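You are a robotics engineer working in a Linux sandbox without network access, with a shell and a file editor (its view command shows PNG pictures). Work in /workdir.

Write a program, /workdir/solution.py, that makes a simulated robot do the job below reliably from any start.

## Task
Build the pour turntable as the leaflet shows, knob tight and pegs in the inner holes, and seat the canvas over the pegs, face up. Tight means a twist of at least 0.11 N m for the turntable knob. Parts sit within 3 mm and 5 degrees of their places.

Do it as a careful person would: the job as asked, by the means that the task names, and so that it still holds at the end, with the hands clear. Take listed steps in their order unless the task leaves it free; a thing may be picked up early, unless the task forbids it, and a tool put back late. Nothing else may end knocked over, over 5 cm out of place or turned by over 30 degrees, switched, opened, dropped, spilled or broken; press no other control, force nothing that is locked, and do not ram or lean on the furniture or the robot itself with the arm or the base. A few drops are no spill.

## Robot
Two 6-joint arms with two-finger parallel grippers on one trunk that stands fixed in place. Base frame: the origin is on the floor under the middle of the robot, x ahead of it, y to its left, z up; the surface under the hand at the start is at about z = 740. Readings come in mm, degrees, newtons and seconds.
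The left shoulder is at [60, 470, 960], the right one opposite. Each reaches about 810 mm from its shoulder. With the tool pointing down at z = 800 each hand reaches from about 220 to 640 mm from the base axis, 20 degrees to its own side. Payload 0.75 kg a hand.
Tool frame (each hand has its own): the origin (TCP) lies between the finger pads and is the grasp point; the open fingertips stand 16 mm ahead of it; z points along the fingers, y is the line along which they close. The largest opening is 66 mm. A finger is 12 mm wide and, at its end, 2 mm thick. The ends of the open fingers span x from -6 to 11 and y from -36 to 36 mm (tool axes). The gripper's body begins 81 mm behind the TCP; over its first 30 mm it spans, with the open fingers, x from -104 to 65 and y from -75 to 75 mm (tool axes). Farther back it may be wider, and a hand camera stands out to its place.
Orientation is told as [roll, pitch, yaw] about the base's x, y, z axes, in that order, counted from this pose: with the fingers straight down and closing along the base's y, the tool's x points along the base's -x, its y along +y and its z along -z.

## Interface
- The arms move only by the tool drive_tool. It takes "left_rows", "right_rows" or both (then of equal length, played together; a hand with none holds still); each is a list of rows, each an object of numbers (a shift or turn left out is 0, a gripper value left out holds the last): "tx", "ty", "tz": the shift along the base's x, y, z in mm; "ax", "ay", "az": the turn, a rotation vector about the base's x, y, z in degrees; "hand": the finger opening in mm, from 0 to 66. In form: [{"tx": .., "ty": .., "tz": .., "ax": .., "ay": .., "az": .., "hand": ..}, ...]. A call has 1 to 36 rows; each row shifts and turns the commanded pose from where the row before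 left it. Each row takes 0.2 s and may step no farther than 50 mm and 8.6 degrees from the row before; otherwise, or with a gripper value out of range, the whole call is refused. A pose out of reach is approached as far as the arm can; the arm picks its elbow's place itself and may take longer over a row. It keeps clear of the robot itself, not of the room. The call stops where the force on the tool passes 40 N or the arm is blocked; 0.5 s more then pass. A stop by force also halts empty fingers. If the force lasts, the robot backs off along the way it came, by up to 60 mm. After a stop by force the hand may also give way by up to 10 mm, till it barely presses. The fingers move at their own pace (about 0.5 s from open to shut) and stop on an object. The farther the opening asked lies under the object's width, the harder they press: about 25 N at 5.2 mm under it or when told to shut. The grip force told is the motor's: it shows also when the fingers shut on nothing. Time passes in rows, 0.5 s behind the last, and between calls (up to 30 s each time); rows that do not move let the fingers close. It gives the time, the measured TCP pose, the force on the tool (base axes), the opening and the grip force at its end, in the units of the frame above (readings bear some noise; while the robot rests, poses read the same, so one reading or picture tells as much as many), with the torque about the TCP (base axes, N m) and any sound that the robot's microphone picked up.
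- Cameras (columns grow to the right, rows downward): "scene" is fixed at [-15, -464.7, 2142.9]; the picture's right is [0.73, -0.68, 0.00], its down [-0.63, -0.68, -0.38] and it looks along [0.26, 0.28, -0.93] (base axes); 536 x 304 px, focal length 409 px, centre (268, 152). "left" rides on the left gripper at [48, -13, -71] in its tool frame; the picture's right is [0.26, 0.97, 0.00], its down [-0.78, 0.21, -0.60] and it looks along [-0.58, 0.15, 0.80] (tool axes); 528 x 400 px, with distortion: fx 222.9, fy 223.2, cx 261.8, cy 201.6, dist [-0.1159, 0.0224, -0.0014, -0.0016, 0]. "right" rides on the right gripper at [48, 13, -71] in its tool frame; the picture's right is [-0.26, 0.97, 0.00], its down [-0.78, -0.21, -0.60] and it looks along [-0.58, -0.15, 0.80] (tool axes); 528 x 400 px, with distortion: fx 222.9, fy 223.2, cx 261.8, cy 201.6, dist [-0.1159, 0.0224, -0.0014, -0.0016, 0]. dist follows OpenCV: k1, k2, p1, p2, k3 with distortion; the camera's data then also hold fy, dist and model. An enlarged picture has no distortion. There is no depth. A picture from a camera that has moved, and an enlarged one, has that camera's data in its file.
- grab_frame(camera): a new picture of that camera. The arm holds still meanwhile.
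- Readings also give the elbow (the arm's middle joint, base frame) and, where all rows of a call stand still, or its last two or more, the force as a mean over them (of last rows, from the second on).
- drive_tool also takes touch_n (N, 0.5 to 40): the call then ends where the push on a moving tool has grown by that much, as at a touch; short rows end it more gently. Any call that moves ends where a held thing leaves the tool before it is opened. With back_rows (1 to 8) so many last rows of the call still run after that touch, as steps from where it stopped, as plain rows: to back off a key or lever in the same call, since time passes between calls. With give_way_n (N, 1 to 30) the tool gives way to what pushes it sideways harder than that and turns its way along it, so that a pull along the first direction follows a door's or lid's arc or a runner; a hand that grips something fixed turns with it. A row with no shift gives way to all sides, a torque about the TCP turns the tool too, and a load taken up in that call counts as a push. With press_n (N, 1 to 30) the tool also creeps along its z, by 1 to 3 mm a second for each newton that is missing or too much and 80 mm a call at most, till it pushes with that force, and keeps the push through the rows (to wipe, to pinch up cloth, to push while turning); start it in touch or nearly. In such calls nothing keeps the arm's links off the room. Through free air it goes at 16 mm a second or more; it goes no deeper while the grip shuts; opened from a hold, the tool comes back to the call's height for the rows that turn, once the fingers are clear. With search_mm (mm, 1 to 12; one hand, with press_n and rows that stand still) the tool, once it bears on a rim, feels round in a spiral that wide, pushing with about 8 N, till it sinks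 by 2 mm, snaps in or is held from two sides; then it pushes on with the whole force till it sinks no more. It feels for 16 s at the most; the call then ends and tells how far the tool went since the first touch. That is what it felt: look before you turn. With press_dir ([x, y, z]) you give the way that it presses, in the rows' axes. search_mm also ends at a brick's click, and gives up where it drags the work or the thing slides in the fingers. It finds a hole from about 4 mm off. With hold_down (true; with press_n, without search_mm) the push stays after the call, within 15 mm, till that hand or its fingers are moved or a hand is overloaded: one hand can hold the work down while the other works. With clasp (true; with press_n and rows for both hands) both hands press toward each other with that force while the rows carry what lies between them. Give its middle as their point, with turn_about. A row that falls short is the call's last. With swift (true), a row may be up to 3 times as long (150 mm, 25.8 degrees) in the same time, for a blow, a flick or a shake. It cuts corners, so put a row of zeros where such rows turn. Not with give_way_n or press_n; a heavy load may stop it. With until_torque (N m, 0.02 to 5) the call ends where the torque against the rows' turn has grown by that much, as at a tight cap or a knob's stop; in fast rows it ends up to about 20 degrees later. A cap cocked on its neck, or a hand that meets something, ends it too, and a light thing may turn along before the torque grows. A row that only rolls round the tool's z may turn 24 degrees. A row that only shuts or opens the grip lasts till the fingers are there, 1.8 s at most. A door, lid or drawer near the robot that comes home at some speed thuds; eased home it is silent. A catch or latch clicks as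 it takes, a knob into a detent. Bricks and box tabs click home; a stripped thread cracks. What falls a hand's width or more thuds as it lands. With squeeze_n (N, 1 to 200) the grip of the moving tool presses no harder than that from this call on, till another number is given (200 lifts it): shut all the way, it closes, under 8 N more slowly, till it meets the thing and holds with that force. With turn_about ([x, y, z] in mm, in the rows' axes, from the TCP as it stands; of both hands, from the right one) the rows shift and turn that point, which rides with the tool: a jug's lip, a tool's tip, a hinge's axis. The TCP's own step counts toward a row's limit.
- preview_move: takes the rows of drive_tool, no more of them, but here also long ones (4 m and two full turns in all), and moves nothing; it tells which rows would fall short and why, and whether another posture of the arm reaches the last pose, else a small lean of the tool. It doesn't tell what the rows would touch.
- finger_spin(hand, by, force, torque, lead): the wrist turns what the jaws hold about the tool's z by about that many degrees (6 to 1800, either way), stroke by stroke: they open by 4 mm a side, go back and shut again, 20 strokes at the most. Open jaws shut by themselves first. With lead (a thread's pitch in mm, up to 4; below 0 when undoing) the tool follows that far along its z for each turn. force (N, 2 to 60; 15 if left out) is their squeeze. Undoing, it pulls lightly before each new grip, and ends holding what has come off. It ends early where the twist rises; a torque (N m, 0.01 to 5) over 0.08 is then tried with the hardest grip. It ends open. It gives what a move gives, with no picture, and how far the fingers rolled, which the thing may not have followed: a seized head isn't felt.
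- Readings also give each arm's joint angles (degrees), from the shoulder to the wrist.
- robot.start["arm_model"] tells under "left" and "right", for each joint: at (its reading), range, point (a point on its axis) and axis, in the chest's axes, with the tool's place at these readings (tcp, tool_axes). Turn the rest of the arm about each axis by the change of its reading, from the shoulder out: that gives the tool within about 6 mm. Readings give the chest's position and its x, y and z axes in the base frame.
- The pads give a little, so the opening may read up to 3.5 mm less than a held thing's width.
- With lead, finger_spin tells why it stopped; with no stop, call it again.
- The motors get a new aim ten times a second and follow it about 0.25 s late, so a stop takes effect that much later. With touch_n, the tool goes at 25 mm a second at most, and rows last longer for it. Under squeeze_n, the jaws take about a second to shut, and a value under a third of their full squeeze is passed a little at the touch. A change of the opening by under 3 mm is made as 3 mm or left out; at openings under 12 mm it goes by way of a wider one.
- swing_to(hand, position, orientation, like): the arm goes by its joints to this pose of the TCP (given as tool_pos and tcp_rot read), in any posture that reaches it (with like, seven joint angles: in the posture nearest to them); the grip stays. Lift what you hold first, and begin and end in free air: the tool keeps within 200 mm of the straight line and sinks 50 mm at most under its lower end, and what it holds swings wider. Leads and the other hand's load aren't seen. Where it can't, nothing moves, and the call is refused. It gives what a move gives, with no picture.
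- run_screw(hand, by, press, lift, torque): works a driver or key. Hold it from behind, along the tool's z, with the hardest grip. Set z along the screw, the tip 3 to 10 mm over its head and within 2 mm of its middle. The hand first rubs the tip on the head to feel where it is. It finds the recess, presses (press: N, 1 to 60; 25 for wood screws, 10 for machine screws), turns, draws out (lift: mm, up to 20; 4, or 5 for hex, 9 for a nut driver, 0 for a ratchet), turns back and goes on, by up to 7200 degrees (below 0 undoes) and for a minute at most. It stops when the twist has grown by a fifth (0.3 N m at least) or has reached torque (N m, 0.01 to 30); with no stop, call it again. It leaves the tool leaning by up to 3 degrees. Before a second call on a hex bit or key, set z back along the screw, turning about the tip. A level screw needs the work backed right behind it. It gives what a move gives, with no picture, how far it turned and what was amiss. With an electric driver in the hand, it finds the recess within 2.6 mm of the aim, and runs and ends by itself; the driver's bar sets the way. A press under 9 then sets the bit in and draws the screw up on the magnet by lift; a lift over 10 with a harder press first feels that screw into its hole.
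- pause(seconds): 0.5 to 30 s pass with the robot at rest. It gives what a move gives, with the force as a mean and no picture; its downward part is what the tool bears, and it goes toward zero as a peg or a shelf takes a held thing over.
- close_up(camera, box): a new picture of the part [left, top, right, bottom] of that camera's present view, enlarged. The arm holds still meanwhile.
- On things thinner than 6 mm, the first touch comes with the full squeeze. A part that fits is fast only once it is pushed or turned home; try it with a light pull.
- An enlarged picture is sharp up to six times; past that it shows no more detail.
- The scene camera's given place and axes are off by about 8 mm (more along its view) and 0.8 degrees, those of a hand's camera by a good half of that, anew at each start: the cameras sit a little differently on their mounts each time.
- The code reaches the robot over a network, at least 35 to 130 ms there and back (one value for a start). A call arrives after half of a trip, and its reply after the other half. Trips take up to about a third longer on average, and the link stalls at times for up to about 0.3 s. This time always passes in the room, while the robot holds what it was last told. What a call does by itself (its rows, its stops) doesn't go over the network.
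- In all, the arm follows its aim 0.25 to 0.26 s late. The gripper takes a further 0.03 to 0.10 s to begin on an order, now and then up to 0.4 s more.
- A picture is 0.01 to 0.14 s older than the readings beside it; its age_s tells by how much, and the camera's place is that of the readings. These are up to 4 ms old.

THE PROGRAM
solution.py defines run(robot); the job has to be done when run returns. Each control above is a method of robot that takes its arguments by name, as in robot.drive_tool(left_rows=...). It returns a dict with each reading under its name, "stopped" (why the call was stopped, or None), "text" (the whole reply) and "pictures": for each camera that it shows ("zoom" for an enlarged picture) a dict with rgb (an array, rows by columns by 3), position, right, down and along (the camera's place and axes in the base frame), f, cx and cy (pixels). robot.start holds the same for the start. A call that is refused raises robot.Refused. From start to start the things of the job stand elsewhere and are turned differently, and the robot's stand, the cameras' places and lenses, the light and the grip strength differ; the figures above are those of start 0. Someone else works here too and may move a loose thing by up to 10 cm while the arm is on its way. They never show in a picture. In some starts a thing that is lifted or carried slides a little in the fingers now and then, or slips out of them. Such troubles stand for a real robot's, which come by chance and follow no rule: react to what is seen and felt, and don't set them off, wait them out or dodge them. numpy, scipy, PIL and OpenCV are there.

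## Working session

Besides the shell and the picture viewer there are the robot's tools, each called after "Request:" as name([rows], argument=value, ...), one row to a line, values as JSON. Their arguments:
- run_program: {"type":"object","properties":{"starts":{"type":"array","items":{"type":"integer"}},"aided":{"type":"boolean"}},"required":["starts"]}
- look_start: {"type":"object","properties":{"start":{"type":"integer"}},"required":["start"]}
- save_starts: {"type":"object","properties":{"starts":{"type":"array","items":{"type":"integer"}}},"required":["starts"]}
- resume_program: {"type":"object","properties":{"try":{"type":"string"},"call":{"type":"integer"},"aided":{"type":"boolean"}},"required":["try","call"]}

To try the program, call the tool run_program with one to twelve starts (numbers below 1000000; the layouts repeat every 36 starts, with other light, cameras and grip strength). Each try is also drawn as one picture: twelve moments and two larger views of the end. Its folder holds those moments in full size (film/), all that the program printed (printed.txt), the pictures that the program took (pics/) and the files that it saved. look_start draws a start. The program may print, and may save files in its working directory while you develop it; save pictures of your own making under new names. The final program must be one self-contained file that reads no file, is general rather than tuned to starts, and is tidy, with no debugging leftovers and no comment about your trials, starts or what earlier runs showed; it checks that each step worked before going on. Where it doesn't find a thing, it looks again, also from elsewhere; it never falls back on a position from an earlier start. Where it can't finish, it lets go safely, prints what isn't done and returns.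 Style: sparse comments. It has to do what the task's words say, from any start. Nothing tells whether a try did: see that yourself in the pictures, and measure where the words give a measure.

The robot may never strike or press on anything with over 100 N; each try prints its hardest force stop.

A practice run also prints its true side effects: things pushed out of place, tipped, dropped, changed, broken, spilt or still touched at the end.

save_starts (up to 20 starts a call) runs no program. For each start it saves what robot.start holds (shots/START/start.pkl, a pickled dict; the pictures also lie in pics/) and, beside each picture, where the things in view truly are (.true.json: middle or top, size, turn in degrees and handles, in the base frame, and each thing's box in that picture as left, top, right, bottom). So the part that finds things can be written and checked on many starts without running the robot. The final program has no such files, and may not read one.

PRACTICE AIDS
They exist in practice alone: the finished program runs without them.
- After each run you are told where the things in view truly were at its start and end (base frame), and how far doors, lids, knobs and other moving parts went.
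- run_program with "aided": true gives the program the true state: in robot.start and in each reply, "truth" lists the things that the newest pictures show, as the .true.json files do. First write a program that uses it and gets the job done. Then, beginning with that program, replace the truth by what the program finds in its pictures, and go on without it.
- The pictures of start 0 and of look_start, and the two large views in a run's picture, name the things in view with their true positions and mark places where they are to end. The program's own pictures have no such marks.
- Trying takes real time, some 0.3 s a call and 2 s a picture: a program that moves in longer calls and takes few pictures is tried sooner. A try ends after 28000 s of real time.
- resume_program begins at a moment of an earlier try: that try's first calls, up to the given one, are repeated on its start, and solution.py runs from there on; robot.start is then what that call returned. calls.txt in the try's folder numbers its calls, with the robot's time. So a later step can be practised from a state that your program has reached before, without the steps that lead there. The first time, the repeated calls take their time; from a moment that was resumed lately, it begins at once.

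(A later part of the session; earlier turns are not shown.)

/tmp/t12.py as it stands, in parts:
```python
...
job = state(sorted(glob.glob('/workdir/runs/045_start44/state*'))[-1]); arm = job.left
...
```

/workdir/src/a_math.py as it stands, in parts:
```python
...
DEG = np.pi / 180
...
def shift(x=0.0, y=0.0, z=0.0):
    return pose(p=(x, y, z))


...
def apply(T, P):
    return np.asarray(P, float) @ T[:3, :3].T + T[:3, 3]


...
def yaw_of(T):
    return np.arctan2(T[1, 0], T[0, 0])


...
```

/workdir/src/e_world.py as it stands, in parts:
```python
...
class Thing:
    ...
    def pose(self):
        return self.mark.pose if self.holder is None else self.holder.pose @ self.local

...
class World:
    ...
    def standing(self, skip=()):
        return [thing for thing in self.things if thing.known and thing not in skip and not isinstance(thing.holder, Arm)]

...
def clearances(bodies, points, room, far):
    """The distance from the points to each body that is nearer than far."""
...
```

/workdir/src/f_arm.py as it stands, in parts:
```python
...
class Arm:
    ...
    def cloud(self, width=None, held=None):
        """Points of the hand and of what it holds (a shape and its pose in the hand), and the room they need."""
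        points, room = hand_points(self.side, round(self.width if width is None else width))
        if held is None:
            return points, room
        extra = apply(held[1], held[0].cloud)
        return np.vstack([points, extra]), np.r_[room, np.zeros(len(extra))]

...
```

```bash
cd /workdir && cat src/i_job.py
```

```text
# ---------------------------------------------------------------- building the turntable

# Height of each part's underside on the spindle, and the part that it is lined up with.
STACK = {'bearing': (29, 'base'), 'hub': (40.7, 'base'), 'blue arm': (67.4, 'hub'), 'silver arm': (67.4, 'blue arm'),
         'collar': (79.4, 'base'), 'knob': (101, 'base')}
ROUND = ('bearing', 'collar', 'peg')
STROKE = 145 * DEG
# The twist to be read at the knob: twice what counts as tight, and the wrist's friction on top.
TIGHT = 0.27


def around_hole(x):
    return np.vstack([circle(4.5, 12, 8, x)[0], [(x + dx, y, 12) for dx in (-30, 30) for y in (-10, 10)]])


class Builder(Handler):
    station = np.inf

    def prepare(self):
        for arm in self.arms:
            arm.glide([arm.joints(shift(z=max(1020 - arm.pose[2, 3], 0)) @ arm.pose), arm.park], hand=OPEN)
        for arm in self.arms:
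            arm.swing(arm.park)
        base, canvas = self.part['base'], self.part['canvas']
        self.search([base, canvas])
        self.calibrate(self.right, [(base, 240), (base, 220), (base, 240), (base, 200), (base, 240)])
        self.calibrate(self.left, [(canvas, 300), (canvas, 280), (base, 260), (canvas, 280), (base, 240)])
        self.place_battens()
        self.part['battens'].checked = True
        with contextlib.suppress(Trouble):
            self.search([thing for thing in self.world.things if thing.kind in LOOSE])

    def look_near(self, arm, T, thing, sigma, focus=None):
        """Measure a part of the turntable from pose T, or from as near to it as the held thing allows."""
        bodies, views = self.world.bodies(), []
        for dx, dy in itertools.product(range(-90, 91, 30), repeat=2):
            q = arm.joints(shift(dx, dy) @ T)
            if arm.strain(q) < np.inf and self.room(arm, arm.tool(q), bodies, 12, load=arm.load) > 10:
                views.append((np.hypot(dx, dy) / 100 + 4 * max(0.55 - self.shows(arm, q, thing, focus), 0), q))
        views = [q for cost, q in sorted(views, key=lambda view: view[0])[:2] if cost < 2.1]
        for q in views + [None]:
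            if q is not None:
                self.go(arm, q=q)
            elif not self.go_view(arm, thing, 220, focus=focus):
                break
            sight = self.see(arm, thing, sigma, focus=focus)
            if sight:
                level = shift(*sight.pose[:2, 3], thing.pose[2, 3]) @ spin(z=yaw_of(sight.pose))
                mark = Mark(level, np.r_[sigma[:2], spread(0, 60, 60, 0.6)[2:]])
                self.world.add_view(mark, arm, sight.q, sight.seen, sight.info)
                self.world.adjust()
                self.follow(thing, mark.pose)
                top = apply(mark.pose, (0, 0, thing.shape.high[2]))
                return shift(*top[:2], thing.pose[2, 3]) @ spin(z=yaw_of(mark.pose))
        return None

    def find_turntable(self, arm):
        """Look for the base, and for the way in which what is on it is turned."""
        base = self.part['base']
        thing = next((self.part[kind] for kind in ('blue arm', 'hub') if self.is_on(self.part[kind])), base)
        tried = []
        for attempt in range(4):
            if attempt == 2 or not base.known:
                base.forget()
                self.search([base])
            if self.go_view(arm, thing, 230, unlike=tried):
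                tried.append(arm.want)
                widest = 0 if thing is base else 84 if thing.kind != 'hub' and not self.is_on(self.part['silver arm']) else 36
                turns = sorted(range(-widest, widest + 1, 12), key=abs)
                sigma = spread(1, 0.1 if thing is base else 6, 5, 0.6)
                sight = self.see(arm, thing, None, [(thing.pose @ spin(z=a * DEG), sigma) for a in turns], enough=0.6)
                if sight:
                    return self.follow(thing, sight.pose)
        raise Trouble('the turntable could not be made out')

    def follow(self, thing, T):
        """Take over the place and the turn that were measured on a part of the turntable."""
        base, hub = self.part['base'], self.part['hub']
        if thing is not base:
            hub.local = hub.local @ spin(z=wrap(yaw_of(T) - yaw_of(thing.pose)))
        if thing is base or norm(T[:2, 3] - base.pose[:2, 3]) > 1.5:
            base.rest(shift(*T[:2, 3], TABLE) @ spin(z=yaw_of(base.pose)))
            base.checked = True

    def seats(self, kind):
        """The poses in which a part may sit on the spindle, with their costs."""
        height, support = STACK[kind]
        yaws = {'blue arm': range(0, 360, 90), 'silver arm': (90, 270)}.get(kind, range(0, 360, 15))
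        T = shift(*self.part['base'].pose[:2, 3], TABLE + height) @ spin(z=yaw_of(self.part[support].pose))
        return [(0, T @ spin(z=yaw * DEG)) for yaw in yaws]

    def base_spot(self):
        """Where the base should stand so that both arms reach it, and the loose things in its way there."""
        base, shoulders = self.part['base'], [arm.shoulder[:2] for arm in self.arms]
        loose = [thing for thing in self.world.standing() if thing.kind in LOOSE and thing.mark]
        room = self.free_room([thing for thing in self.world.things if thing in loose or thing is base or thing.holder])
        start = base.pose[:2, 3]
        spots = np.array([start, *itertools.product(range(280, 600, 8), range(-330, 100, 8))])
        way = spots - start
        cost = ((np.maximum(norm(spots - shoulders[1]) - 530, 0) / 22) ** 2 + norm(way) / 100 + (norm(way) > 0)
                + (np.maximum(norm(spots - shoulders[0]) - 660, 0) / 50) ** 2 + (np.maximum(360 - spots[:, 0], 0) / 30) ** 2)
        cost += 100 * (room(start + np.linspace(0, 1, 20)[:, None, None] * way).min(0) < min(88, room(start) - 2))
        for kind, wanted in (('canvas', 180), ('leaflet', 135)):
            if self.part[kind].mark:
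                P = apply(inv(self.part[kind].pose), np.c_[spots, np.full(len(spots), self.part[kind].pose[2, 3] + 5)])
                cost += (np.maximum(wanted - self.part[kind].shape.solids[0].distance(P), 0) / 20) ** 2
        blocked = []
        for thing in loose:
            P = apply(thing.pose, thing.shape.cloud)[:, None, :2] - start
            along = np.clip((P * way).sum(2) / (norm(way) ** 2 + 1e-9), 0, 1)
            blocked.append((norm(P - along[..., None] * way).min(0) < np.minimum(95, norm(P).min() - 2)))
            cost += 1.5 * blocked[-1] + 0.5 * (norm(P - way).min(0) < 125)
        k = cost.argmin()
        return spots[k], [thing for thing, hit in zip(loose, blocked) if hit[k]]

    def place_base(self):
        """Slide the base, which is too heavy to lift, to where the knob and the canvas can be put on."""
        base = self.part['base']
        base.grip = [GRIPS['base'], *(grip for kind, grip in HANDLES.items() if self.is_on(self.part[kind]))][-1]
        for _ in range(10):
            if not base.checked and self.is_on(self.part['hub']):
                self.find_turntable(self.right)
            elif not base.checked:
                self.inspect(base)
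            start, (spot, blockers) = base.pose[:2, 3], self.base_spot()
            if norm(spot - start) < 12:
                self.station = start
            if norm(self.station - start) < 15:
                return
            if blockers:
                self.move_aside(blockers[0], self.arms if blockers[0].kind == 'peg' else [self.right], (start, spot))
                continue
            goals = [(8 * (1 - share), shift(*(spot - start) * share) @ base.pose) for share in (1, 0.7, 0.4)]
            hold = self.plan(base, goals, self.arms, 0, limit=40)
            if hold is None:
                return
            self.take(base, hold)
            arm, way = hold.arm, hold.goal[:2, 3] - base.pose[:2, 3]
            for leg in (way + FLEX * unit(way), -FLEX * unit(way)):
                arm.straight(shift(*leg) @ arm.tool(arm.want), 6)
            base.rest(self.resting(base, base.pose))
            self.release(arm, hold.opening, stand_off(base))
        self.station = base.pose[:2, 3]
        raise Trouble('the base could not be brought within reach')

    def lay_ready(self):
        """Fetch the knob into the right hand's reach while the cross of arms is not yet in the way."""
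        knob = self.part['knob']
        if knob.known and self.plan(knob, self.seats('knob'), [self.right], 35) is None:
            with contextlib.suppress(Trouble):
                self.move_aside(knob, [self.right])

    def turn_table(self, angle):
        """Turn the cross of arms by the end of one of them."""
        centre, best = self.part['base'].pose[:3, 3], (np.inf,)
        turned = lambda a: shift(*centre) @ spin(z=a) @ shift(*-centre)
        bars = [bar for bar in (self.part['blue arm'], self.part['silver arm']) if self.is_on(bar)]
        riders = [thing for thing in self.world.things if thing in bars or thing.holder in bars]
        bodies, pegs = self.world.bodies(riders), self.world.bodies(set(self.world.things) - set(riders) | set(bars))
        for bar, end, x, lean, arm in itertools.product(bars, (0, np.pi), (122, 58), (0, 15, 30), self.arms):
            for flip in (0, np.pi):
                R = facing(yaw_of(bar.pose) + end + flip, lean * np.cos(flip) * DEG)
                T = pinch(R, apply(bar.pose @ spin(z=end), (x, 0, 7)), bar.pose[2, 3])
                cost = max(self.effort(arm, turned(angle * t) @ T, bodies, 44, 50, 0) for t in (0, 0.33, 0.67, 1))
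                roll = arm.joints(turned(angle) @ T)[5] - arm.joints(T)[5]
                if cost < best[0] and abs(roll) < np.pi and self.room(arm, T, pegs, 9, 20) > 4:
                    best = (cost, arm, T)
        if best[0] > 50:
            raise Trouble('the turntable cannot be turned')
        _, arm, T = best
        self.go(arm, T @ shift(z=-55), width=44)
        arm.straight(T @ shift(z=-30), 5)
        if arm.creep(T, PINCH, T[:3, 2], pace=3) < 3 and arm.fingers(14) > 16.5:
            start = arm.tool(arm.want)
            arm.play([arm.joints(turned(a) @ start) for a in np.linspace(0, angle, int(abs(angle) / (2.5 * DEG)) + 2)[1:]])
            self.part['hub'].local = self.part['hub'].local @ spin(z=wrap(yaw_of(arm.pose) - yaw_of(T)))
        self.release(arm, 44, 55)
        self.find_turntable(arm)

    @staticmethod
    def is_on(thing):
        return isinstance(thing.holder, Thing)

    def best_turn(self, plan, angles):
        """The Hold that a plan gives, and the turn of the cross that it needs first."""
        hub, best = self.part['hub'], (np.inf, None, 0)
        start = hub.local
        for angle in angles if self.is_on(self.part['blue arm']) else (0,):
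            extra = (angle != 0) * 3 + abs(angle) / 90
            if extra + 3 < best[0]:
                hub.local = start if angle == 0 else start @ spin(z=angle * DEG)
                hold = plan()
                if hold and hold.cost + extra < best[0]:
                    best = (hold.cost + extra, hold, angle * DEG)
        hub.local = start
        return best[1:]

    def fetch(self, thing, goals, arms, rise):
        """Pick a thing up so that it can be put at one of the goals; make room or shift it if there is no such hold."""
        angles = (0, 30, -30, 60, -60, 90, -90) + (135, -135, 180) * (thing.kind == 'peg')
        for _ in range(7):
            if not thing.checked:
                self.inspect(thing)
            hold, angle = self.best_turn(lambda: self.plan(thing, goals(), arms, rise), angles)
            if hold and not angle:
                self.pick(thing, hold)
                return hold
            if hold is None:
                hold, angle = self.best_turn(lambda: self.aside_plan(thing, arms), (0, 25, -25, 45))
            if angle:
                self.turn_table(np.clip(angle, -np.pi / 2, np.pi / 2))
            else:
                self.move_aside(thing, arms)
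        raise Trouble(f'there is no way to bring the {thing.kind} to its place')

    def fit_on(self, hold, support, entry, focus=None, enough=3.0):
        """Line the held thing up with a part of the turntable and lower it to its goal, which is returned."""
        arm, thing, relative = hold.arm, hold.arm.held, inv(support.pose) @ hold.goal
        over = lambda goal: shift(z=entry + 25) @ goal @ inv(thing.local)
        sigma = spread(0.3, 0.1, 1.5, 0.5) if support.kind == 'base' else spread(1, 4, 1.5, 0.5)
        for _ in range(4):
            found = self.look_near(arm, over(support.pose @ relative), support, sigma, focus)
            if found is None:
                self.find_turntable(arm)
                continue
            goal = found @ relative
            self.go(arm, over(goal))
            self.see_held(arm)
            height = self.sink(arm, goal, entry, 5, enough)
            seating = thing.kind == 'peg' and height < enough
            for force in (14, 21) if seating else ():
                arm.press(thing.local[:3, 3], force)
                self.check_grip(arm)
                height = thing.pose[2, 3] - goal[2, 3]
                if height < 0.5:
                    break
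            arm.ease()
            if seating:
                self.see_held(arm)
                height = max(height, thing.pose[2, 3] - goal[2, 3] - 1.5) + 10 * (tilt_of(thing.pose) > 9 * DEG)
            if height < 3:
                return goal
            arm.straight(over(shift(*(thing.pose - goal)[:2, 3]) @ goal), 5)
            self.see_held(arm)
        raise Trouble(f'the {thing.kind} does not go into its place')

    def fell_at(self, thing, place):
        return thing.mark is not None and norm(thing.pose[:2, 3] - place[:2]) < 12

    def confirm(self, arm, thing):
        """See a part that should now be on the turntable, from elsewhere too if need be."""
        tried = []
        for again in (False, True, True):
            if again and self.go_view(arm, thing, 190, unlike=tried):
                tried.append(arm.want)
            if sight := self.see(arm, thing, spread(1.5, 0.1 if thing.kind in ROUND else 2, 2.5, 2.5)):
                return sight
        thing.forget()
        raise Trouble(f'the {thing.kind} is not on the turntable')

    def stack(self, kind):
        thing, base, arm, (seat, support) = self.part[kind], self.part['base'], self.right, STACK[kind]
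        holder = self.part['hub'] if 'arm' in kind else base
        self.place_base()
        if self.fell_at(thing, base.pose[:3, 3]):
            goal = thing.pose
            self.go_view(arm, thing, 220)
        else:
            hold = self.fetch(thing, lambda: self.seats(kind), self.arms, TIP_TOP - seat + 25)
            arm, goal = hold.arm, self.fit_on(hold, self.part[support], TIP_TOP - seat)
        thing.fix(holder, inv(holder.pose) @ shift(*base.pose[:2, 3], TABLE + seat) @ spin(z=yaw_of(goal)))
        thing.checked = True
        if arm.held:
            self.release(arm, arm.opening, TIP_TOP - seat + 20)
        seen = self.confirm(arm, thing).pose
        if seen[2, 3] - TABLE - seat > 4 or tilt_of(seen) > 5 * DEG:
            thing.local = inv(holder.pose) @ seen
            raise Trouble(f'the {kind} has not gone all the way down')

    def start_knob(self):
        """Set the knob on the spindle and give it most of a turn."""
        knob, base, arm = self.part['knob'], self.part['base'], self.right
        hold = self.fetch(knob, lambda: self.seats('knob'), [arm], 35)
        goal = min((T for _, T in self.seats('knob')), key=lambda T: abs(arm.joints(T @ inv(knob.local))[5] + 135 * DEG))
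        goal = self.fit_on(hold._replace(goal=goal), base, 0)
        start = arm.tool(arm.want) @ knob.local
        arm.play([arm.joints(shift(z=-a / 360) @ start @ spin(z=-a * DEG) @ inv(knob.local)) for a in range(8, 273, 8)], level=True)
        knob.fix(base, shift(z=goal[2, 3] - TABLE))
        arm.held = None
        arm.fingers(46)

    def twist(self, arm):
        """Turn the gripped knob through one stroke, in small steps once it resists. True if it is tight."""
        while not arm.roll(STROKE, until_torque=0.12):
            if 'torque' not in arm.stopped:
                raise Trouble(f'the hand was stopped at the knob: {arm.stopped}')
            slack = 0
            while slack < 8 and arm.want[5] < HIGH[5]:
                arm.roll(arm.want[5] + 1.5 * DEG)
                if arm.torque[2] > TIGHT:
                    return True
                slack += arm.torque[2] < 0.14
            if arm.want[5] > STROKE - 10 * DEG:
                break
        return False

    def tighten(self):
        knob, base, arm = self.part['knob'], self.part['base'], self.right
        self.place_base()
        if self.fell_at(knob, base.pose[:3, 3]):
            knob.fix(base, shift(z=STACK['knob'][0]))
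        if not self.is_on(knob):
            self.start_knob()
        over = lambda: pose(facing(yaw_of(arm.pose) + np.pi), knob.pose[:3, 3] + 14 * UP)
        if norm(arm.pose[:3, 3] - over()[:3, 3]) > 20:
            self.go(arm, q=np.r_[arm.joints(shift(z=40) @ over())[:5], -STROKE], width=46)
        for _ in range(12):
            arm.roll(-STROKE)
            sight = self.see(arm, knob, spread(0.7, 0.1, 1.5, 1.5))
            if sight is None or tilt_of(sight.pose) > 4 * DEG:
                self.release(arm, 50, 50)
                knob.forget()
                raise Trouble('the knob has not taken the thread')
            self.follow(base, sight.pose)
            knob.local = shift(z=sight.pose[2, 3] - TABLE)
            arm.creep(over(), PINCH * UP)
            arm.settle(over(), PINCH * UP)
            tight = 29 < arm.fingers(0) < 36 and self.twist(arm)
            arm.fingers(46)
            if tight:
                self.release(arm, 46, 50)
                if knob.local[2, 3] > 97:
                    raise Trouble('the knob jams before it is down on the collar')
                return self.find_turntable(arm)
        raise Trouble('the knob does not get tight')

    def free_holes(self):
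        holes = [(self.part[kind], x) for kind in ('blue arm', 'silver arm') for x in (-INNER_HOLE, INNER_HOLE)]
        return [(bar, x) for bar, x in holes if not any(peg.holder is bar and peg.local[0, 3] * x > 0 for peg in self.pegs)]

    def set_peg(self, peg):
        place = lambda hole: apply(hole[0].pose, (hole[1], 0, 0))
        hole = next((hole for hole in self.free_holes() if self.fell_at(peg, place(hole))), None)
        if hole:
            arm = min(self.arms, key=lambda arm: norm(place(hole) - arm.shoulder))
            self.go_view(arm, peg, 200)
        else:
            goals = lambda: [(0, bar.pose @ shift(x, 0, 12 - STEM) @ spin(z=yaw * DEG))
                             for bar, x in self.free_holes() for yaw in range(0, 360, 20)]
            hold = self.fetch(peg, goals, self.arms, 35)
            arm, hole = hold.arm, min(self.free_holes(), key=lambda hole: norm(place(hole) - hold.goal[:3, 3]))
            self.fit_on(hold, hole[0], STEM, around_hole(hole[1]), 6)
        peg.fix(hole[0], shift(hole[1], 0, 12 - STEM))
        if arm.held:
            self.release(arm, arm.opening, 50)
        self.press_home(arm, peg)

    def press_home(self, arm, peg):
        """Measure a peg against the arm that it is in, and press it again while it stands proud or askew."""
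        bar, local = peg.holder, peg.local
        for force in (20, 28, None):
            sight = self.confirm(arm, peg)
            below = self.see(arm, bar, spread(1, 3, 1.5, 0.6), focus=around_hole(local[0, 3]))
            if below:
                self.follow(bar, below.pose)
            off, info = gap((below or bar).pose @ local, sight.pose)[3:], sight.info[3:, 3:]
            proud = info[2] @ off / info[2, 2] if below else off[2] - 2
            _log('PROUD', round(proud, 1), off, round(tilt_of(sight.pose) / DEG, 1))  # DEV
            if proud < 2.2 and tilt_of(sight.pose) < 4 * DEG:
                return
            holds = self.holds(peg, self.arms)
            if force is None or not holds:
                raise Trouble('a peg does not go home')
            arm = holds[0].arm
            self.take(peg, holds[0])
            arm.press(peg.local[:3, 3], force)
            arm.ease()
            peg.fix(bar, local)
            self.release(arm, arm.opening, 50)

    def set_pegs(self):
        """Set the pegs one by one; one that gives trouble waits until the others are in."""
        for peg in [peg for peg in self.pegs if self.is_on(peg) and peg.doubtful]:
            arm = min(self.arms, key=lambda arm: norm(peg.middle - arm.shoulder))
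            self.go_view(arm, peg, 190)
            self.press_home(arm, peg)
            peg.doubtful = False
        while loose := [peg for peg in self.pegs if not self.is_on(peg)]:
            peg = min(loose, key=lambda peg: (peg.doubtful, not peg.known, peg.known and -peg.pose[1, 3]))
            self.place_base()
            peg.doubtful = True
            self.set_peg(peg)
            peg.doubtful = False
```

```bash
cd /workdir && cat src/j_canvas.py; cat /tmp/t12.py; cat dev/off.py
```

```text
# ---------------------------------------------------------------- the canvas

# The pegs' shoulders over the arms' undersides; the canvas's height on its way; how far the fingers reach under it.
PEG_TOP, CARRY, BITE = 36.0, 140.0, 32.0
PINS = np.array([(s, t, 0) for s, t in SIGNS]) * INNER_HOLE / np.sqrt(2)
EdgeHold = collections.namedtuple('EdgeHold', 'cost side roll pitch home goal')


def edge_grip(side, roll, pitch=0, under=None):
    """The tool's pose, from the canvas, at the middle of an edge: shut, or open with a finger so far under the edge."""
    edge = spin(z=side * DEG) @ shift(x=-101.5, z=8.5 if under is None else -under)
    lower_finger = shift(x=0 if under is None else -OPEN / 2)
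    return edge @ pose(facing(0, (pitch - 90) * DEG)) @ lower_finger @ spin(z=roll * DEG) @ shift(x=-PAD, z=BITE - 16)


def carried(T):
    return shift(*T[:2, 3], TABLE + CARRY) @ spin(z=yaw_of(T))


def is_seated(T, goal, within):
    off = apply(inv(goal) @ T, PINS)
    return np.abs(off[:, 2]).max() < within and norm(off.mean(0)[:2]) < within


class Job(Builder):
    """The left hand carries the canvas by an edge while the right hand's camera watches from above."""

    edge = None

    def canvas_plan(self):
        """The best EdgeHold for carrying the canvas level from where it is onto the pegs."""
        canvas, arm, best = self.part['canvas'], self.left, EdgeHold(25, *[None] * 5)
        bodies = self.world.bodies([canvas])
        for side, roll, pitch in itertools.product(range(0, 360, 90), (-90, 90), (14, 20)):
            tool, grip = canvas.pose @ edge_grip(side, roll, pitch, 4), edge_grip(side, roll)
            cost = self.effort(arm, tool, bodies, OPEN, 70, 0) + (pitch - 14) / 4
            for quarter in range(4) if cost < best.cost else ():
                goal = self.part['blue arm'].pose @ shift(z=PEG_TOP) @ spin(z=(45 + 90 * quarter) * DEG)
                way = between(carried(canvas.pose) @ grip, carried(goal) @ grip, 9)
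                joints = np.array([arm.joints(T) for T in [tool] + way])
                total = (cost + max(map(arm.strain, joints)) + self.effort(arm, goal @ grip, bodies, OPEN, 3, 30)
                         + self.effort(arm, goal @ edge_grip(side, roll, 14, 12), bodies, OPEN, 60, 0))
                if (total < best.cost and np.abs(np.diff(joints, axis=0)).max() < 50 * DEG
                        and min(self.room(arm, T, bodies, 20, 17, (canvas.shape, inv(grip))) for T in way) > 10):
                    best = EdgeHold(total, side, roll, pitch, canvas.pose, goal)
        return None if best.goal is None else best

    def line_up(self):
        """Turn the cross until the canvas can be brought onto it."""
        for _ in range(4):
            edge, angle = self.best_turn(self.canvas_plan, (0, 10, -10, 20, -20, 30, -30, 40, -40))
            if edge is None:
                break
            if not angle:
                return edge
            self.turn_table(angle)
        raise Trouble('there is no way to carry the canvas to the pegs')

    def lift_canvas(self):
        canvas, arm, edge = self.part['canvas'], self.left, self.edge
        opened, grip = edge_grip(edge.side, edge.roll, edge.pitch, 4), edge_grip(edge.side, edge.roll)
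        for back in (110, 60):
            self.go(arm, canvas.pose @ opened @ shift(z=-back), width=OPEN)
            sight = self.see(arm, canvas, spread(1, 1, 2, 2))
            if sight is None or norm(gap(canvas.pose, sight.pose)[3:]) > 15:
                canvas.checked = False
                raise Trouble('the canvas is no longer where it was')
            if canvas.mark:
                self.learn(arm, canvas, sight)
        T = sight.pose @ opened
        if arm.creep(T, PINCH, T[:3, 2], pace=4) > 5 or not 9 < arm.fingers(0) < 20:
            self.release(arm, OPEN, 70)
            canvas.checked = False
            raise Trouble('the fingers did not get hold of the canvas')
        canvas.fix(arm, inv(grip))
        arm.held, arm.grip = canvas, 12
        self.carry(sight.pose, 5)

    def carry(self, T, pace=8):
        """Take the canvas to the height for carrying, above pose T."""
        arm = self.left
        moved = arm.straight(carried(T) @ inv(arm.held.local), pace)
        self.check_grip(arm)
        if not moved:
            raise Trouble(f'the left hand was stopped: {arm.stopped}')

    def watch_canvas(self):
        canvas = self.part['canvas']
        for slack in (1, 3):
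            if sight := self.see(self.right, canvas, spread(2, 2, 3, 4) * slack):
                canvas.local = inv(canvas.holder.pose) @ sight.pose
                return sight.pose
        raise Trouble('the canvas cannot be made out')

    def measure_seat(self):
        """The canvas's place on the pegs, as the right hand's camera has it."""
        sights = [self.see(self.right, self.part[kind], spread(1, 3, 1.5, 0.6)) for kind in ('blue arm', 'silver arm')]
        if not all(sights):
            self.part['base'].checked = False
            raise Trouble('the turntable is no longer as it was')
        yaw = yaw_of(self.edge.goal)
        yaw += np.mean([wrap(yaw_of(sight.pose) - yaw - np.pi / 4, np.pi / 2) for sight in sights])
        return shift(*np.mean([apply(sight.pose, (0, 0, PEG_TOP)) for sight in sights], axis=0)) @ spin(z=yaw)

    def lower_canvas(self, goal):
        canvas, arm = self.part['canvas'], self.left
        for offset in ((0, 0), (1.5, 1.5), (-1.5, -1.5), (1.5, -1.5), (-1.5, 1.5)):
            self.carry(goal)
            for height in (22, 13, -2):
                self.watch_canvas()
                arm.creep(shift(*offset, height) @ goal @ inv(canvas.local), canvas.local[:3, 3], guided=9 * (height < 0), pace=2)
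                self.check_grip(arm)
            if is_seated(self.watch_canvas(), goal, 3.5):
                return
        raise Trouble('the canvas does not go down over the pegs')

    def seat_canvas(self):
        canvas, bar, arm = self.part['canvas'], self.part['blue arm'], self.left
        if not self.is_on(canvas):
            self.place_base()
            self.inspect(canvas)
            self.edge = self.line_up()
        self.go_view(self.right, bar, 290, slant=10)
        self.right.stays = True
        self.lift_canvas()
        self.carry(self.edge.home)
        goal = self.measure_seat()
        self.lower_canvas(goal)
        canvas.fix(bar, inv(bar.pose) @ canvas.pose)
        arm.held = None
        arm.fingers(OPEN)
        arm.straight(canvas.pose @ edge_grip(self.edge.side, self.edge.roll, 14, 12), 5)
        arm.straight(arm.tool(arm.want) @ shift(z=-60))
        if not is_seated(self.watch_canvas(), goal, 3):
            raise Trouble('the canvas does not lie flat on the pegs')

    def lay_canvas_back(self):
        canvas, arm, edge = self.part['canvas'], self.left, self.edge
        self.carry(canvas.pose)
        self.carry(edge.home)
        arm.straight(edge.home @ edge_grip(edge.side, edge.roll, edge.pitch, 4), 3)
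        canvas.rest(edge.home)
        self.release(arm, OPEN, 70)

    def empty_hands(self):
        """Put down whatever a step that went wrong has left in the hands."""
        for arm in self.arms:
            thing = arm.held
            if thing is self.part['canvas']:
                self.lay_canvas_back()
            elif thing:
                bodies, spots = self.world.bodies(), self.free_spots(thing, [arm])
                costs = [cost + self.effort(arm, T @ inv(thing.local), bodies, arm.opening, 30, 45) for cost, T in spots]
                fits = min(costs, default=np.inf) < np.inf
                self.set_down(arm, spots[np.argmin(costs)][1] if fits else arm.source @ thing.local)
        self.right.stays = False

    def attempt(self, step, tries):
        """Repeat a step until it has worked."""
        for left in reversed(range(tries)):
            try:
                self.empty_hands()
                return step()
            except (Trouble, self.robot.Refused, np.linalg.LinAlgError) as trouble:
                if not left:
                    raise
                print(f'Trying again: {trouble}.')
                self.left.adrift = self.right.adrift = True

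    def steps(self):
        return ([('looking the table over', self.prepare, 3), ('placing the base', self.place_base, 6),
                 ('laying the knob ready', self.lay_ready, 2)]
                + [(f'fitting the {kind}', functools.partial(self.stack, kind), 6) for kind in STACK if kind != 'knob']
                + [('tightening the knob', self.tighten, 6), ('setting the pegs', self.set_pegs, 12),
                   ('seating the canvas', self.seat_canvas, 6)])

    def let_go(self, arm):
        """Lower what the hand holds until something bears it, and open the fingers."""
        if arm.held:
            arm.creep(shift(z=TABLE - arm.pose[2, 3]) @ arm.pose, PINCH, pace=4)
            self.release(arm, OPEN, 50)

    def finish(self):
        """Let go of everything and take the hands out of the way."""
        actions = [functools.partial(action, arm) for action in (self.let_go, self.go_park) for arm in self.arms]
        for action in [self.empty_hands] * 2 + actions:
                action()


def run(robot):
    job = Job(robot)
    steps = job.steps()
    try:
        while steps:
            job.attempt(*steps[0][1:])
            steps.pop(0)
        print('The turntable is built and the canvas is seated.')
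    except Exception as trouble:
        print(f'Stopped: {trouble}. Not done: {", ".join(name for name, _, _ in steps)}.')
    job.finish()
exec(open('/workdir/dev/off.py').read())
job = state(sorted(glob.glob('/workdir/runs/045_start44/state*'))[-1]); arm = job.left
J = [j for j in pickle.load(open('/workdir/runs/045_start44/joints.pkl', 'rb')) if j[1] == 1 and j[0] <= 829]
arm.want = arm.q = J[-1][4]; arm.width = 21.4
peg = next(p for p in job.pegs if p.holder is arm); arm.held = peg
print(arm.want / DEG, arm.pose[:3, 3], arm.pose[:3, 2], job.room(arm, arm.pose, job.world.bodies(), 50, 21, arm.load))
q = np.array([-52, 25, 103, -70, 42, -72]) * DEG
for z in (830, 870, 910, 960, 1030, 1100):
    print(z, [arm.joints(arm.within_reach(shift(z=z - arm.tool(e)[2, 3]) @ arm.tool(e))) / DEG for e in (arm.want, q)])
pickle.dump(arm.want, open('/tmp/want.pkl', 'wb'))
import sys, pickle, types, time
sys.path.insert(0, '/workdir/dev')
import glob
exec(''.join(open(f).read() for f in sorted(glob.glob('/workdir/src/*.py'))) + open('/workdir/dev/hooks.py').read())
_S['f'] = sys.stdout
import layout
class Dummy:
    start = {}
    class Refused(Exception): pass
def state(path): return _load(Dummy(), open(path, 'rb').read())
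def fresh(s):
    """A job with the true layout of start s."""
    r = Dummy(); r.start = pickle.load(open(f'/workdir/shots/{s}/start.pkl', 'rb')); r.start.setdefault('stopped', None); r.start.setdefault('text', '')
    return Job(r)
```

```bash
cd /workdir && grep -n "no clear way" runs/045_start44/log.txt | head -3; n=$(grep -n "no clear way" runs/045_start44/log.txt | head -1 | cut -d: -f1); sed -n "$((n-60)),$((n+8))p" runs/045_start44/log.txt | cut -c1-200; cat dev/hooks.py | head -150
```

```text
302: 829   TROUBLE the left hand has no clear way
303: 829  TROUBLE the left hand has no clear way
 725   creep -> 1.4 n 5 entry: lat 1.5 ang 0.6 F0 2.8 after: maxlat 3.8 maxFxy 2.7 maxF 5.7 end F 5.7 5.4 6.3
 738   creep -> 26.5 n 13 entry: lat 4.1 ang 1.2 F0 7.9 after: maxlat 9.7 maxFxy 12.6 maxF 14.2 end F 13.9 13.8 16.0
 743   see l peg share 0.90 n 57 d 117 off 1.1 err [ 0.  -2.9  0.8] tilt 1.8/2 moved [-2.4 -1.4 -0.   0.6 -1.   0.1]
 746   see l peg share 0.89 n 94 d 154 off 6.6 err [ 0.5 -2.4  0.9] tilt 1.0/1
 747   see l silver arm share 0.76 n 64 d 177 off 1.6 err [ 0.2 -2.9  0.1] yaw 0.4 tilt 0.5/0
 747   PROUD 1.4 [-0.7 -0.7  1. ] 1.0
 747  set_peg 
 747   inspect peg
 750    see l peg share 0.91 n 110 d 183 off 3.4 err [-0.2 -0.8  0.8] tilt 0.2/0
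 750    learn peg [361.9 116.9 740.1] err [-0.1 -1.1  0.1] tilt 0.1/0
 750   plan peg none
 750   plan peg left cost 13.5 lean 34 open 41 q [-43.  59.  55. -14.  97. 150.] -> [ 429. -122.  809.] q [-60.  60.  39.  11.  49. -22.]
 750   plan peg right cost 5.1 lean 34 open 41 q [ 70.  60.  52. -30.  43.  54.] -> [ 337. -134.  809.] q [ 42.  15. 122.  56.  22. -88.]
 750   plan peg right cost 5.4 lean 34 open 41 q [ 70.  60.  52. -30.  43.  54.] -> [459. -84. 809.] q [  33.   50.   58.   34.   77. -108.]
 750   plan peg left cost 3.7 lean 18 open 41 q [ -54.   46.   76.   12.   73. -153.] -> [ 299. -104.  809.] q [-67.  51.  52.  -1.  59.   1.]
 750   plan peg none
 750   plan peg left cost 1.8 lean 9 open 41 q [-47.  35.  97.  -8.  42.  45.] -> [281. -60. 809.] q [-70.  51.  52.  10.  75. -75.]
 750   turn_table -90.0
 764    creep -> -0.7 n 11 entry: lat 0.4 0.3 0.2 ang 0.2 F0 2.5 after: maxlat 0.2 maxFxy 1.8 maxF 0.0 end F 2.9 2.5 1.9
 772    see r blue arm share 0.83 n 166 d 230 off 1.2 err [-0.7 -2.   0. ] yaw -0.6 tilt 0.4/0
 772   plan peg left cost 1.8 lean 9 open 41 q [-47.  35.  97.  -8.  42.  45.] -> [281. -61. 809.] q [-70.  51.  50.  10.  76. -76.]
 775   see l peg share 0.09 n 109 d 173 off 11.3 FAILED
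 775   TROUBLE the peg is no longer where it was
 775  set_peg 
 775   inspect peg
 777    swing left
 778    see l peg share 0.27 n 135 d 179 off 34.3 FAILED
 781    see l peg share 0.15 n 100 d 172 off 24.1 FAILED
 787    read_map base[373, -48] canv[416, 258] rack[236, 258] leaf[646, 0] peg[425, 73]
 789    swing right
 790    see r peg share 0.95 n 107 d 233 off 0.1 err [-0.  -1.7 -0.1] tilt 90.5/90
 790    learn peg [447.2  64.8 751.6] err [ 0.3 -1.8 -0.4] tilt 90.1/90
 790   plan peg none
 790   plan peg none
 790   plan peg left cost 8.7 lean 43 open 41 q [ -57.   40.  103.   91.   26. -107.] -> [287. -14. 809.] q [-51.  32. 103. -74.  38. -72.]
 790   plan peg left cost 12.4 lean 43 open 41 q [ -57.   40.  103.   91.   26. -107.] -> [ 339. -134.  809.] q [ -57.   49.   69.  -54.   33. -108.]
 790   plan peg left cost 8.4 lean 27 open 41 q [-53.  41.  92.  33.  28. -51.] -> [315.  25. 809.] q [ -56.   29.  126. -162.   40.  -12.]
 790   plan peg none
 790   plan peg none
 790   plan peg left cost 12.5 lean 43 open 41 q [ -57.   40.  103.   91.   26. -107.] -> [ 448. -103.  809.] q [-66.  58.  49.  50.  47. 101.]
 790   plan peg left cost 8.1 lean 43 open 41 q [ -57.   40.  103.   91.   26. -107.] -> [428.  27. 809.] q [-34.  57.  53. -47.  81. -77.]
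 790   plan peg none
 790   turn_table -29.999999999999996
 803    creep -> 0.4 n 11 entry: lat 0.7 0.3 0.4 ang 0.3 F0 2.2 after: maxlat 0.4 maxFxy 1.3 maxF 0.0 end F 1.9 1.7 2.0
 810    see r blue arm share 0.93 n 188 d 235 off 0.6 err [ 0.6 -2.7  0.3] yaw -0.4 tilt 0.5/0
 810   plan peg left cost 9.6 lean 43 open 41 q [ -57.   40.  103.   91.   26. -107.] -> [286. -16. 809.] q [-52.  31. 103. -75.  37. -72.]
 810   plan peg none
 810   plan peg left cost 10.5 lean 12 open 41 q [-49.  44.  83.   7.  42. 154.] -> [314.  24. 809.] q [ -48.   37.  123. -142.   62.  163.]
 810   plan peg none
 810   plan peg none
 810   plan peg left cost 13.4 lean 43 open 41 q [ -57.   40.  103.   91.   26. -107.] -> [ 341. -135.  809.] q [ -57.   48.   70.  -54.   32. -109.]
 810   plan peg left cost 9.0 lean 43 open 41 q [ -57.   40.  103.   91.   26. -107.] -> [405.  39. 809.] q [-35.  43.  81. -56.  60. -74.]
 810   plan peg none
 810   plan peg none
 810   plan peg left cost 10.5 lean 43 open 41 q [ -57.   40.  103.   91.   26. -107.] -> [460. -80. 809.] q [ -42.   63.   41.  -48.   59. -104.]
 813   see l peg share 0.94 n 108 d 168 off 0.1 err [-2.9 -0.2 -1.6] tilt 90.2/90
 813   learn peg [444.   66.6 751.3] err [-3.  -0.1 -0.7] tilt 90.1/90
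 825   creep -> -0.2 n 10 entry: lat 0.6 0.7 0.6 ang 0.3 F0 5.4 after: maxlat 0.6 maxFxy 3.2 maxF 0.0 end F 6.6 5.4 5.6
 826   take width 21.4
 829   see l peg share 0.91 n 68 d 121 off 1.5 err [-2.3 -0.4 -1.3] tilt 91.0/91 moved [ 0.1 -0.2 -0.1 -0.1 -0.9 -1.2]
 829   TROUBLE the left hand has no clear way
 829  TROUBLE the left hand has no clear way
 838 creep -> 23.0 n 9 entry: lat 1.2 1.4 1.1 ang 0.3 F0 2.0 after: maxlat 1.1 maxFxy 5.6 maxF 0.0 end F 2.0 3.0 6.7
 842 swing left
 842 END t=1185 real=1708 in calls 1467


# ================================================================ dev hooks
import pickle as _pk, time as _time, traceback as _tb, os as _os
np.set_printoptions(precision=1, suppress=True, linewidth=200)
_NM = {'base': 'turntable base', 'bearing': 'thrust bearing', 'hub': 'turntable hub', 'blue arm': 'blue turntable arm', 'silver arm': 'silver turntable arm',
       'collar': 'brass collar', 'peg': 'canvas peg', 'canvas': 'class canvas', 'knob': 'turntable knob'}
_H = {'base': 50, 'bearing': 6, 'hub': 16.5, 'blue arm': 6, 'silver arm': 6, 'collar': 6, 'peg': 22, 'canvas': 8.5, 'knob': 7}
_S = dict(n=0, truth=[], f=None, depth=0, pic=None, k=0, clock=0, fits=[], t0=_time.time(), job=None, last=None)
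def _log(*a):
    _S['f'].write(f"{_S['n']:4d} " + ' ' * _S['depth'] + ' '.join(str(x) for x in a) + '\n'); _S['f'].flush()
def _err(kind, T):
    c = [t for t in _S['truth'] if t['name'] == _NM.get(kind)]
    if not c: return ''
    m = apply(T, (0, 0, _H[kind])); t = min(c, key=lambda t: norm(m - t['centre']))
    per = 180 if 'arm' in kind else 90 if kind in ('hub', 'canvas') else 0
    return f"err {m - t['centre']}" + (f" yaw {wrap(yaw_of(T) / DEG - t['yaw'], per):.1f}" if per else '') + f" tilt {tilt_of(T) / DEG:.1f}/{t['tilt']}"
class _Robot:
    def __init__(s, r): s._r = r; s.start = r.start; s.Refused = r.Refused; _S['truth'] = r.start.get('truth', [])
    def __getattr__(s, name):
        f = getattr(s._r, name)
        def call(**k):
            t0 = _time.time()
            try: r = f(**k); _S['in'] = _S.get('in', 0) + _time.time() - t0
            except s._r.Refused as e: _log('REFUSED', name, e); raise
            _S['n'] += 1; _S['clock'] = r.get('clock', _S['clock']); _S['last'] = r
            if r.get('truth'): _S['truth'] = r['truth']
            if r.get('stopped'): _log('STOPPED', r['stopped'])
            extra = [l for l in r['text'].split('\n') if any(w in l.lower() for w in ('sound', 'heard', 'thud', 'click', 'short', 'left the', 'slip'))]
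            if extra or name == 'finger_spin': _log('TEXT', extra if name != 'finger_spin' else [l for l in r['text'].split('\n') if not l.startswith(('left_', 'right_', 'chest', 'truth'))][:6])
            return r
        return call
def _wrap(cls, name, after=None, before=None):
    f = getattr(cls, name)
    def g(s, *a, **k):
        if before: _log(name, before(s, *a, **k)); _S['depth'] += 1
        try: r = f(s, *a, **k)
        except Trouble as e:
            if not getattr(e, 'seen', 0): _log('TROUBLE', e); e.seen = 1
            raise
        finally: _S['depth'] -= bool(before)
        if after:
            t = after(s, r, *a, **k)
            if t: _log(name, t)
        return r
    setattr(cls, name, g)
_locate = locate
def locate(picture, shape, expected, cov, hidden):
    fit = _locate(picture, shape, expected, cov, hidden); _S['fits'].append((picture, shape, expected, cov, hidden, fit)); return fit
def _overlay(kind):
    fits, _S['fits'] = _S['fits'], []
    if not fits: return 'no picture'
    picture, shape, expected, cov, hidden, fit = max(fits, key=lambda f: f[5].share if f[5] else -1)
    im = cv2.resize(picture.rgb[..., ::-1], None, fx=1.5, fy=1.5, interpolation=cv2.INTER_CUBIC); keep = None
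    for T, col in ((expected, (0, 0, 255)),) + (((fit.pose, (0, 255, 0)),) if fit else ()):
        P = apply(T, shape.seen_from(inv(T)[:3, 3])[0]); hid = hidden(P); uv = (picture.project(P[~hid]) + .5) * 1.5 - .5
        for u, v in uv[::1 if col[1] else 3]: cv2.circle(im, (int(np.clip(u, -99, 9999) * 16), int(np.clip(v, -99, 9999) * 16)), 12, col, -1, cv2.LINE_AA, 4)
    _os.makedirs('ov', exist_ok=True); nm = f"ov/{_S['n']:04d}_{kind.replace(' ', '')}"
    cv2.imwrite(nm + '.jpg', im)
    T = fit.pose if fit else expected; P = shape.edges_from(inv(T)[:3, 3])[0]
    _pk.dump(dict(rgb=picture.rgb, f=picture.f, centre=picture.centre, expected=expected, cov=cov, pose=fit and fit.pose, share=fit and fit.share, kind=kind,
                  hiders=getattr(hidden, 'others', None)), open(nm + '.pkl', 'wb'))
    return f"share {fit.share:.2f} n {fit.count} d {norm(fit.pose[:3, 3]):.0f} off {norm(gap(expected, fit.pose)[3:]):.1f}" if fit else 'no fit'
_hider = Worker.hider
def _hider2(s, arm, q, thing):
    h = _hider(s, arm, q, thing); o = h.__closure__[0].cell_contents
    names = {id(v): k for k, v in SHAPES.items()}
    h.others = [(M, names.get(id(sh), round(arm.width)), g) for M, sh, g in o]; return h
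Worker.hider = _hider2
_wrap(Worker, 'see', lambda s, r, arm, thing, *a, **k: f"{arm.name[0]} {thing.kind} {_overlay(thing.kind)} " + (_err(thing.kind, r.pose) if r else 'FAILED') +
      (f" moved {gap(thing.local, inv(arm.pose) @ r.pose) * (57.3, 57.3, 57.3, 1, 1, 1)}" if r and thing.holder is arm else ''))
_wrap(Worker, 'see_fingers', lambda s, r, arm, e: f"{_overlay('fingers')} cam {arm.errors[12:] * (57.3, 57.3, 57.3, 1, 1, 1)}")
_wrap(Worker, 'learn', lambda s, r, arm, thing, *a, **k: f"{thing.kind} {thing.pose[:3, 3]} {_err(thing.kind, thing.pose)}")
_wrap(Worker, 'calibrate', lambda s, r, arm, *a: f"{arm.name} dq {arm.errors[:6] / DEG} sag {(arm.errors[6:12] / DEG).round(2).tolist()}", lambda s, arm, *a: arm.name)
_wrap(Worker, 'read_map', lambda s, r, *a: ' '.join(f"{t.kind[:4]}{t.middle[:2].round().astype(int).tolist() if t.known else '?'}" for t in s.world.things if t.kind not in ('platform', 'battens') and t.holder is None))
_wrap(Worker, 'inspect', None, lambda s, t: t.kind)
_lean = lambda T: np.degrees(np.arccos(-T[2, 2]))
_wrap(Handler, 'plan', lambda s, r, thing, *a, **k: f"{thing.kind} " + (f"{r.arm.name} cost {r.cost:.1f} lean {_lean(r.tool):.0f} open {r.opening} q {(r.arm.joints(r.tool) / DEG).round()} -> {r.goal[:3, 3].round()} q {(r.arm.joints(r.goal @ inv(thing.pose) @ r.tool) / DEG).round()}" if r else 'none'))
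_wrap(Handler, 'take', lambda s, r, thing, hold: f"width {hold.arm.width}")
_wrap(Handler, 'push', None, lambda s, t, h: f'{t.kind} {h.cost:.1f} {h.goal[:3, 3]}')
_wrap(Handler, 'move_aside', None, lambda s, t, *a: t.kind)
_note = Arm.note
def _note2(s, reply):
    aim = getattr(s, 'aim', None); r = _note(s, reply)
    if aim is not None: _S.setdefault('joints', []).append((_S['n'], s.side, inverse(s.shoulder, aim), s.q, s.want, s.force, _S['clock'], s.held and s.held.kind))
    return r
Arm.note = _note2
_creep = Arm.creep
def _creep2(s, T, point, way=-UP, **k):
    t = []; play = s.play
    def play2(*a, **kk):
        r = play(*a, **kk); e = s.miss(T, point); ah = e[3:] @ way
        t.append((ah, norm(e[3:] - ah * way), -s.force @ way, norm(s.force - (s.force @ way) * way), norm(e[:3]) / DEG)); return r
    s.play = play2
    try: r = _creep(s, T, point, way, **k)
    finally: del s.play
    if t:
        t = np.array(t); g = k.get('guided', 0); i = max(np.searchsorted(-t[:, 0], -g) - 1, 0); f = lambda v: ' '.join(f'{x:.1f}' for x in v)
        _log(f"creep -> {r:.1f} n {len(t)} entry: lat {f(t[max(i - 2, 0):i + 1, 1])} ang {t[i, 4]:.1f} F0 {np.median(t[:i + 1, 2]):.1f} after: maxlat {t[i:, 1].max():.1f} maxFxy {t[i:, 3].max():.1f} maxF {t[i:-2, 2].max(initial=0):.1f} end F {f(t[-3:, 2])}")
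        _S.setdefault('creeps', []).append((_S['n'], t))
    return r
Arm.creep = _creep2
_rub = Arm.rub
def _rub2(s, point, *a, **k):
    t = []; play = s.play; p0 = apply(s.pose, point)
    def play2(*a, **kk):
        r = play(*a, **kk); d = apply(s.pose, point) - p0; t.append(f'({d[0]:.1f},{d[1]:.1f},{d[2]:.1f}|{s.force[2]:.0f})'); return r
    s.play = play2
    try: r = _rub(s, point, *a, **k)
    finally: del s.play
    _log('rub', r, ' '.join(t)); return r
Arm.rub = _rub2
_wrap(Job, 'attempt', None, lambda s, step, *a, **k: f"{getattr(step, '__name__', None) or step.args} t={_S['clock']:.0f} real={_time.time() - _S['t0']:.0f}")
_wrap(Job, 'set_peg', None, lambda s, peg: _save(s) or '')
_wrap(Job, 'measure_seat', lambda s, r: f"{r[:3, 3]} {yaw_of(r) / DEG:.1f} {tr('blue arm', 'peg')}")
_is_seated = is_seated
def is_seated(T, goal, within):
    r = _is_seated(T, goal, within); _log('seated', r, gap(goal, T) * (57.3, 57.3, 57.3, 1, 1, 1), tr('canvas', 'base')); return r
_wrap(Arm, 'swing', lambda s, r, q: s.name)
_wrap(Job, 'base_spot', lambda s, r: norm(s.station - s.part['base'].pose[:2, 3]) > 15 and f"{s.part['base'].pose[:2, 3]} -> {r[0]} {[t.kind for t in r[1]]}")
_wrap(Job, 'twist', lambda s, r, arm: f"{r} q6 {arm.q[5] / DEG:.0f} Tz {arm.torque[2]} F {arm.force} {tr('knob', 'base')}")
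_wrap(Job, 'turn_table', None, lambda s, a: a / DEG)
_init = Job.__init__
_pk_Hold = Hold
def _init2(s, robot): _init(s, robot); _S['job'] = s
Job.__init__ = _init2
import io as _io, base64 as _b64, zlib as _zl
def _save(job):
    class P(_pk.Pickler):
        def persistent_id(s, o):
            if o is job.robot: return 'robot'
            if isinstance(o, type) and globals().get(o.__name__) is o: return 'g:' + o.__name__
            if isinstance(o, Shape): return 's:' + next(k for k, v in SHAPES.items() if v is o)
    slim = lambda p: dict(p, rgb=np.zeros(p['rgb'].shape, np.uint8))
    for arm in job.arms: arm.lens = slim(arm.lens)
    f = _io.BytesIO(); P(f).dump((job, {k: slim(p) for k, p in job.robot.start['pictures'].items()}, _S['n']))
    open(f"state_{_S['n']:04d}.bin", 'wb').write(_zl.compress(f.getvalue()))
def _load(robot, data):
    class U(_pk.Unpickler):
        def persistent_load(s, i): return robot if i == 'robot' else globals()[i[2:]] if i[0] == 'g' else SHAPES[i[2:]]
    job, pictures, _S['n'] = U(_io.BytesIO(_zl.decompress(data))).load()
    robot.start = dict(robot.start, pictures=pictures); _S['job'] = job
    for a in job.arms: a.__dict__.setdefault('adrift', True); a.__dict__.setdefault('source', None)
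    for t in job.world.things: t.__dict__.setdefault('doubtful', False); t.__dict__.setdefault('bad_holds', []); t.__dict__.setdefault('grip', GRIPS.get(t.kind))
    return job
def resumed(robot):
    start = robot.start
    off = lambda job: sum(norm(forward(a.shoulder, a.q)[0][:3, 3] - start[a.name + '_tool_pos']) for a in job.arms)
    job = _load(robot, _b64.b64decode(min(_STATES, key=lambda s: off(_load(robot, _b64.b64decode(s))))))
    _log('resumed', off(job)); return job
```

```bash
cd /workdir && cat >> /tmp/t12.py <<'E'
bodies = job.world.bodies(); things = job.world.standing()
pts, rm = arm.cloud(21, arm.load)
for dz in (0, 5, 10, 20, 30, 40, 60, 90):
    P = apply(shift(z=dz) @ arm.pose, pts)
    print(dz, {t.kind: round(clearances([b], P, rm, 30).min(), 1) for t, b in zip(things, bodies) if clearances([b], P, rm, 30).min() < 30})
for d in (0, 10, 20, 40, 60, 90):
    P = apply(arm.pose @ shift(z=-d), pts)
    print('axis', d, {t.kind: round(clearances([b], P, rm, 30).min(), 1) for t, b in zip(things, bodies) if clearances([b], P, rm, 30).min() < 30})
print([(t.kind, t.pose[:3, 3], yaw_of(t.pose) / DEG) for t in things])
E
python3 /tmp/t12.py; ls runs/045_start44/state*
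```

```text
[ -60.    32.8  110.    87.4   27.9 -106.2] [388.2  89.1 795.3] [ 0.7 -0.2 -0.7] 12.42026361452028
830 [array([-60. ,  27.7, 110.1,  78. ,  28.7, -95.5]), array([-52. ,  33.4, 104.1, -81.1,  39.8, -57.5])]
870 [array([-60. ,  22.3, 109.3,  67.3,  30.7, -83.4]), array([-52. ,  28.1, 103.8, -74.4,  40.9, -66.2])]
910 [array([-60. ,  17.6, 107.4,  58. ,  33.9, -72.4]), array([-52. ,  23.4, 102.4, -67.7,  42.7, -75.1])]
960 [array([-60. ,  12.8, 103.7,  48.6,  39.2, -60.8]), array([-52. ,  18.5,  99.3, -60. ,  46.1, -85.7])]
1030 [array([-60. ,   8.3,  95.8,  39.5,  48.4, -48.4]), array([-52. ,  13.6,  92.3, -51.2,  52.7, -99. ])]
1100 [array([-60. ,   6.5,  84.7,  33.8,  58.9, -39. ]), array([ -52. ,   11.3,   81.9,  -44.8,   61. , -110.6])]
0 {'silver arm': np.float64(13.0), 'canvas': np.float64(12.4), 'peg': np.float64(21.8)}
5 {'silver arm': np.float64(8.0), 'canvas': np.float64(12.4), 'peg': np.float64(17.7)}
10 {'silver arm': np.float64(3.0), 'canvas': np.float64(12.4), 'peg': np.float64(19.4)}
20 {'silver arm': np.float64(0.7), 'canvas': np.float64(15.5), 'peg': np.float64(15.5)}
30 {'silver arm': np.float64(-3.2), 'canvas': np.float64(21.5), 'peg': np.float64(14.9)}
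40 {'silver arm': np.float64(-0.3), 'canvas': np.float64(28.6), 'peg': np.float64(14.3)}
60 {'silver arm': np.float64(12.0), 'peg': np.float64(11.2)}
90 {'peg': np.float64(23.2)}
axis 0 {'silver arm': np.float64(13.0), 'canvas': np.float64(12.4), 'peg': np.float64(21.8)}
axis 10 {'silver arm': np.float64(8.8), 'canvas': np.float64(13.5), 'peg': np.float64(22.2)}
axis 20 {'silver arm': np.float64(6.1), 'canvas': np.float64(11.4), 'peg': np.float64(26.0)}
axis 40 {'silver arm': np.float64(19.3), 'canvas': np.float64(24.3), 'peg': np.float64(26.4)}
axis 60 {'peg': np.float64(19.9)}
axis 90 {}
[('base', array([373.1, -47.9, 740. ]), np.float64(-1.5728464791287085)), ('bearing', array([373.1, -47.9, 769. ]), np.float64(-1.6095557130539222)), ('hub', array([373.1, -47.9, 780.7]), np.float64(-110.42097271217017)), ('blue arm', array([373.1, -47.9, 807.4]), np.float64(159.57902728782986)), ('silver arm', array([373.1, -47.9, 807.4]), np.float64(-110.42097271217015)), ('collar', array([373.1, -47.9, 819.4]), np.float64(-31.869591263019995)), ('knob', array([373.1, -47.9, 834.5]), np.float64(-1.5728464791287085)), ('canvas', array([415.4, 257.8, 784.9]), np.float64(0.1883631120919983)), ('battens', array([414.8, 257.8, 740. ]), np.float64(0.0)), ('rack', array([235.9, 258. , 740. ]), np.float64(-90.0)), ('leaflet', array([645.4,   0.2, 740. ]), np.float64(9.0)), ('platform', array([  0.,   0., 740.]), np.float64(0.0)), ('peg', array([405.5,  39.1, 809. ]), np.float64(-110.42097271217015)), ('peg', array([ 340.7, -134.9,  809. ]), np.float64(-110.42097271217015)), ('peg', array([460.1, -80.3, 809. ]), np.float64(159.57902728782986))]
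runs/045_start44/state_0000.bin
runs/045_start44/state_0042.bin
runs/045_start44/state_0119.bin
runs/045_start44/state_0194.bin
runs/045_start44/state_0266.bin
runs/045_start44/state_0352.bin
runs/045_start44/state_0408.bin
runs/045_start44/state_0455.bin
runs/045_start44/state_0567.bin
runs/045_start44/state_0622.bin
runs/045_start44/state_0684.bin
runs/045_start44/state_0747.bin
runs/045_start44/state_0775.bin
runs/045_start44/state_0842.bin
```

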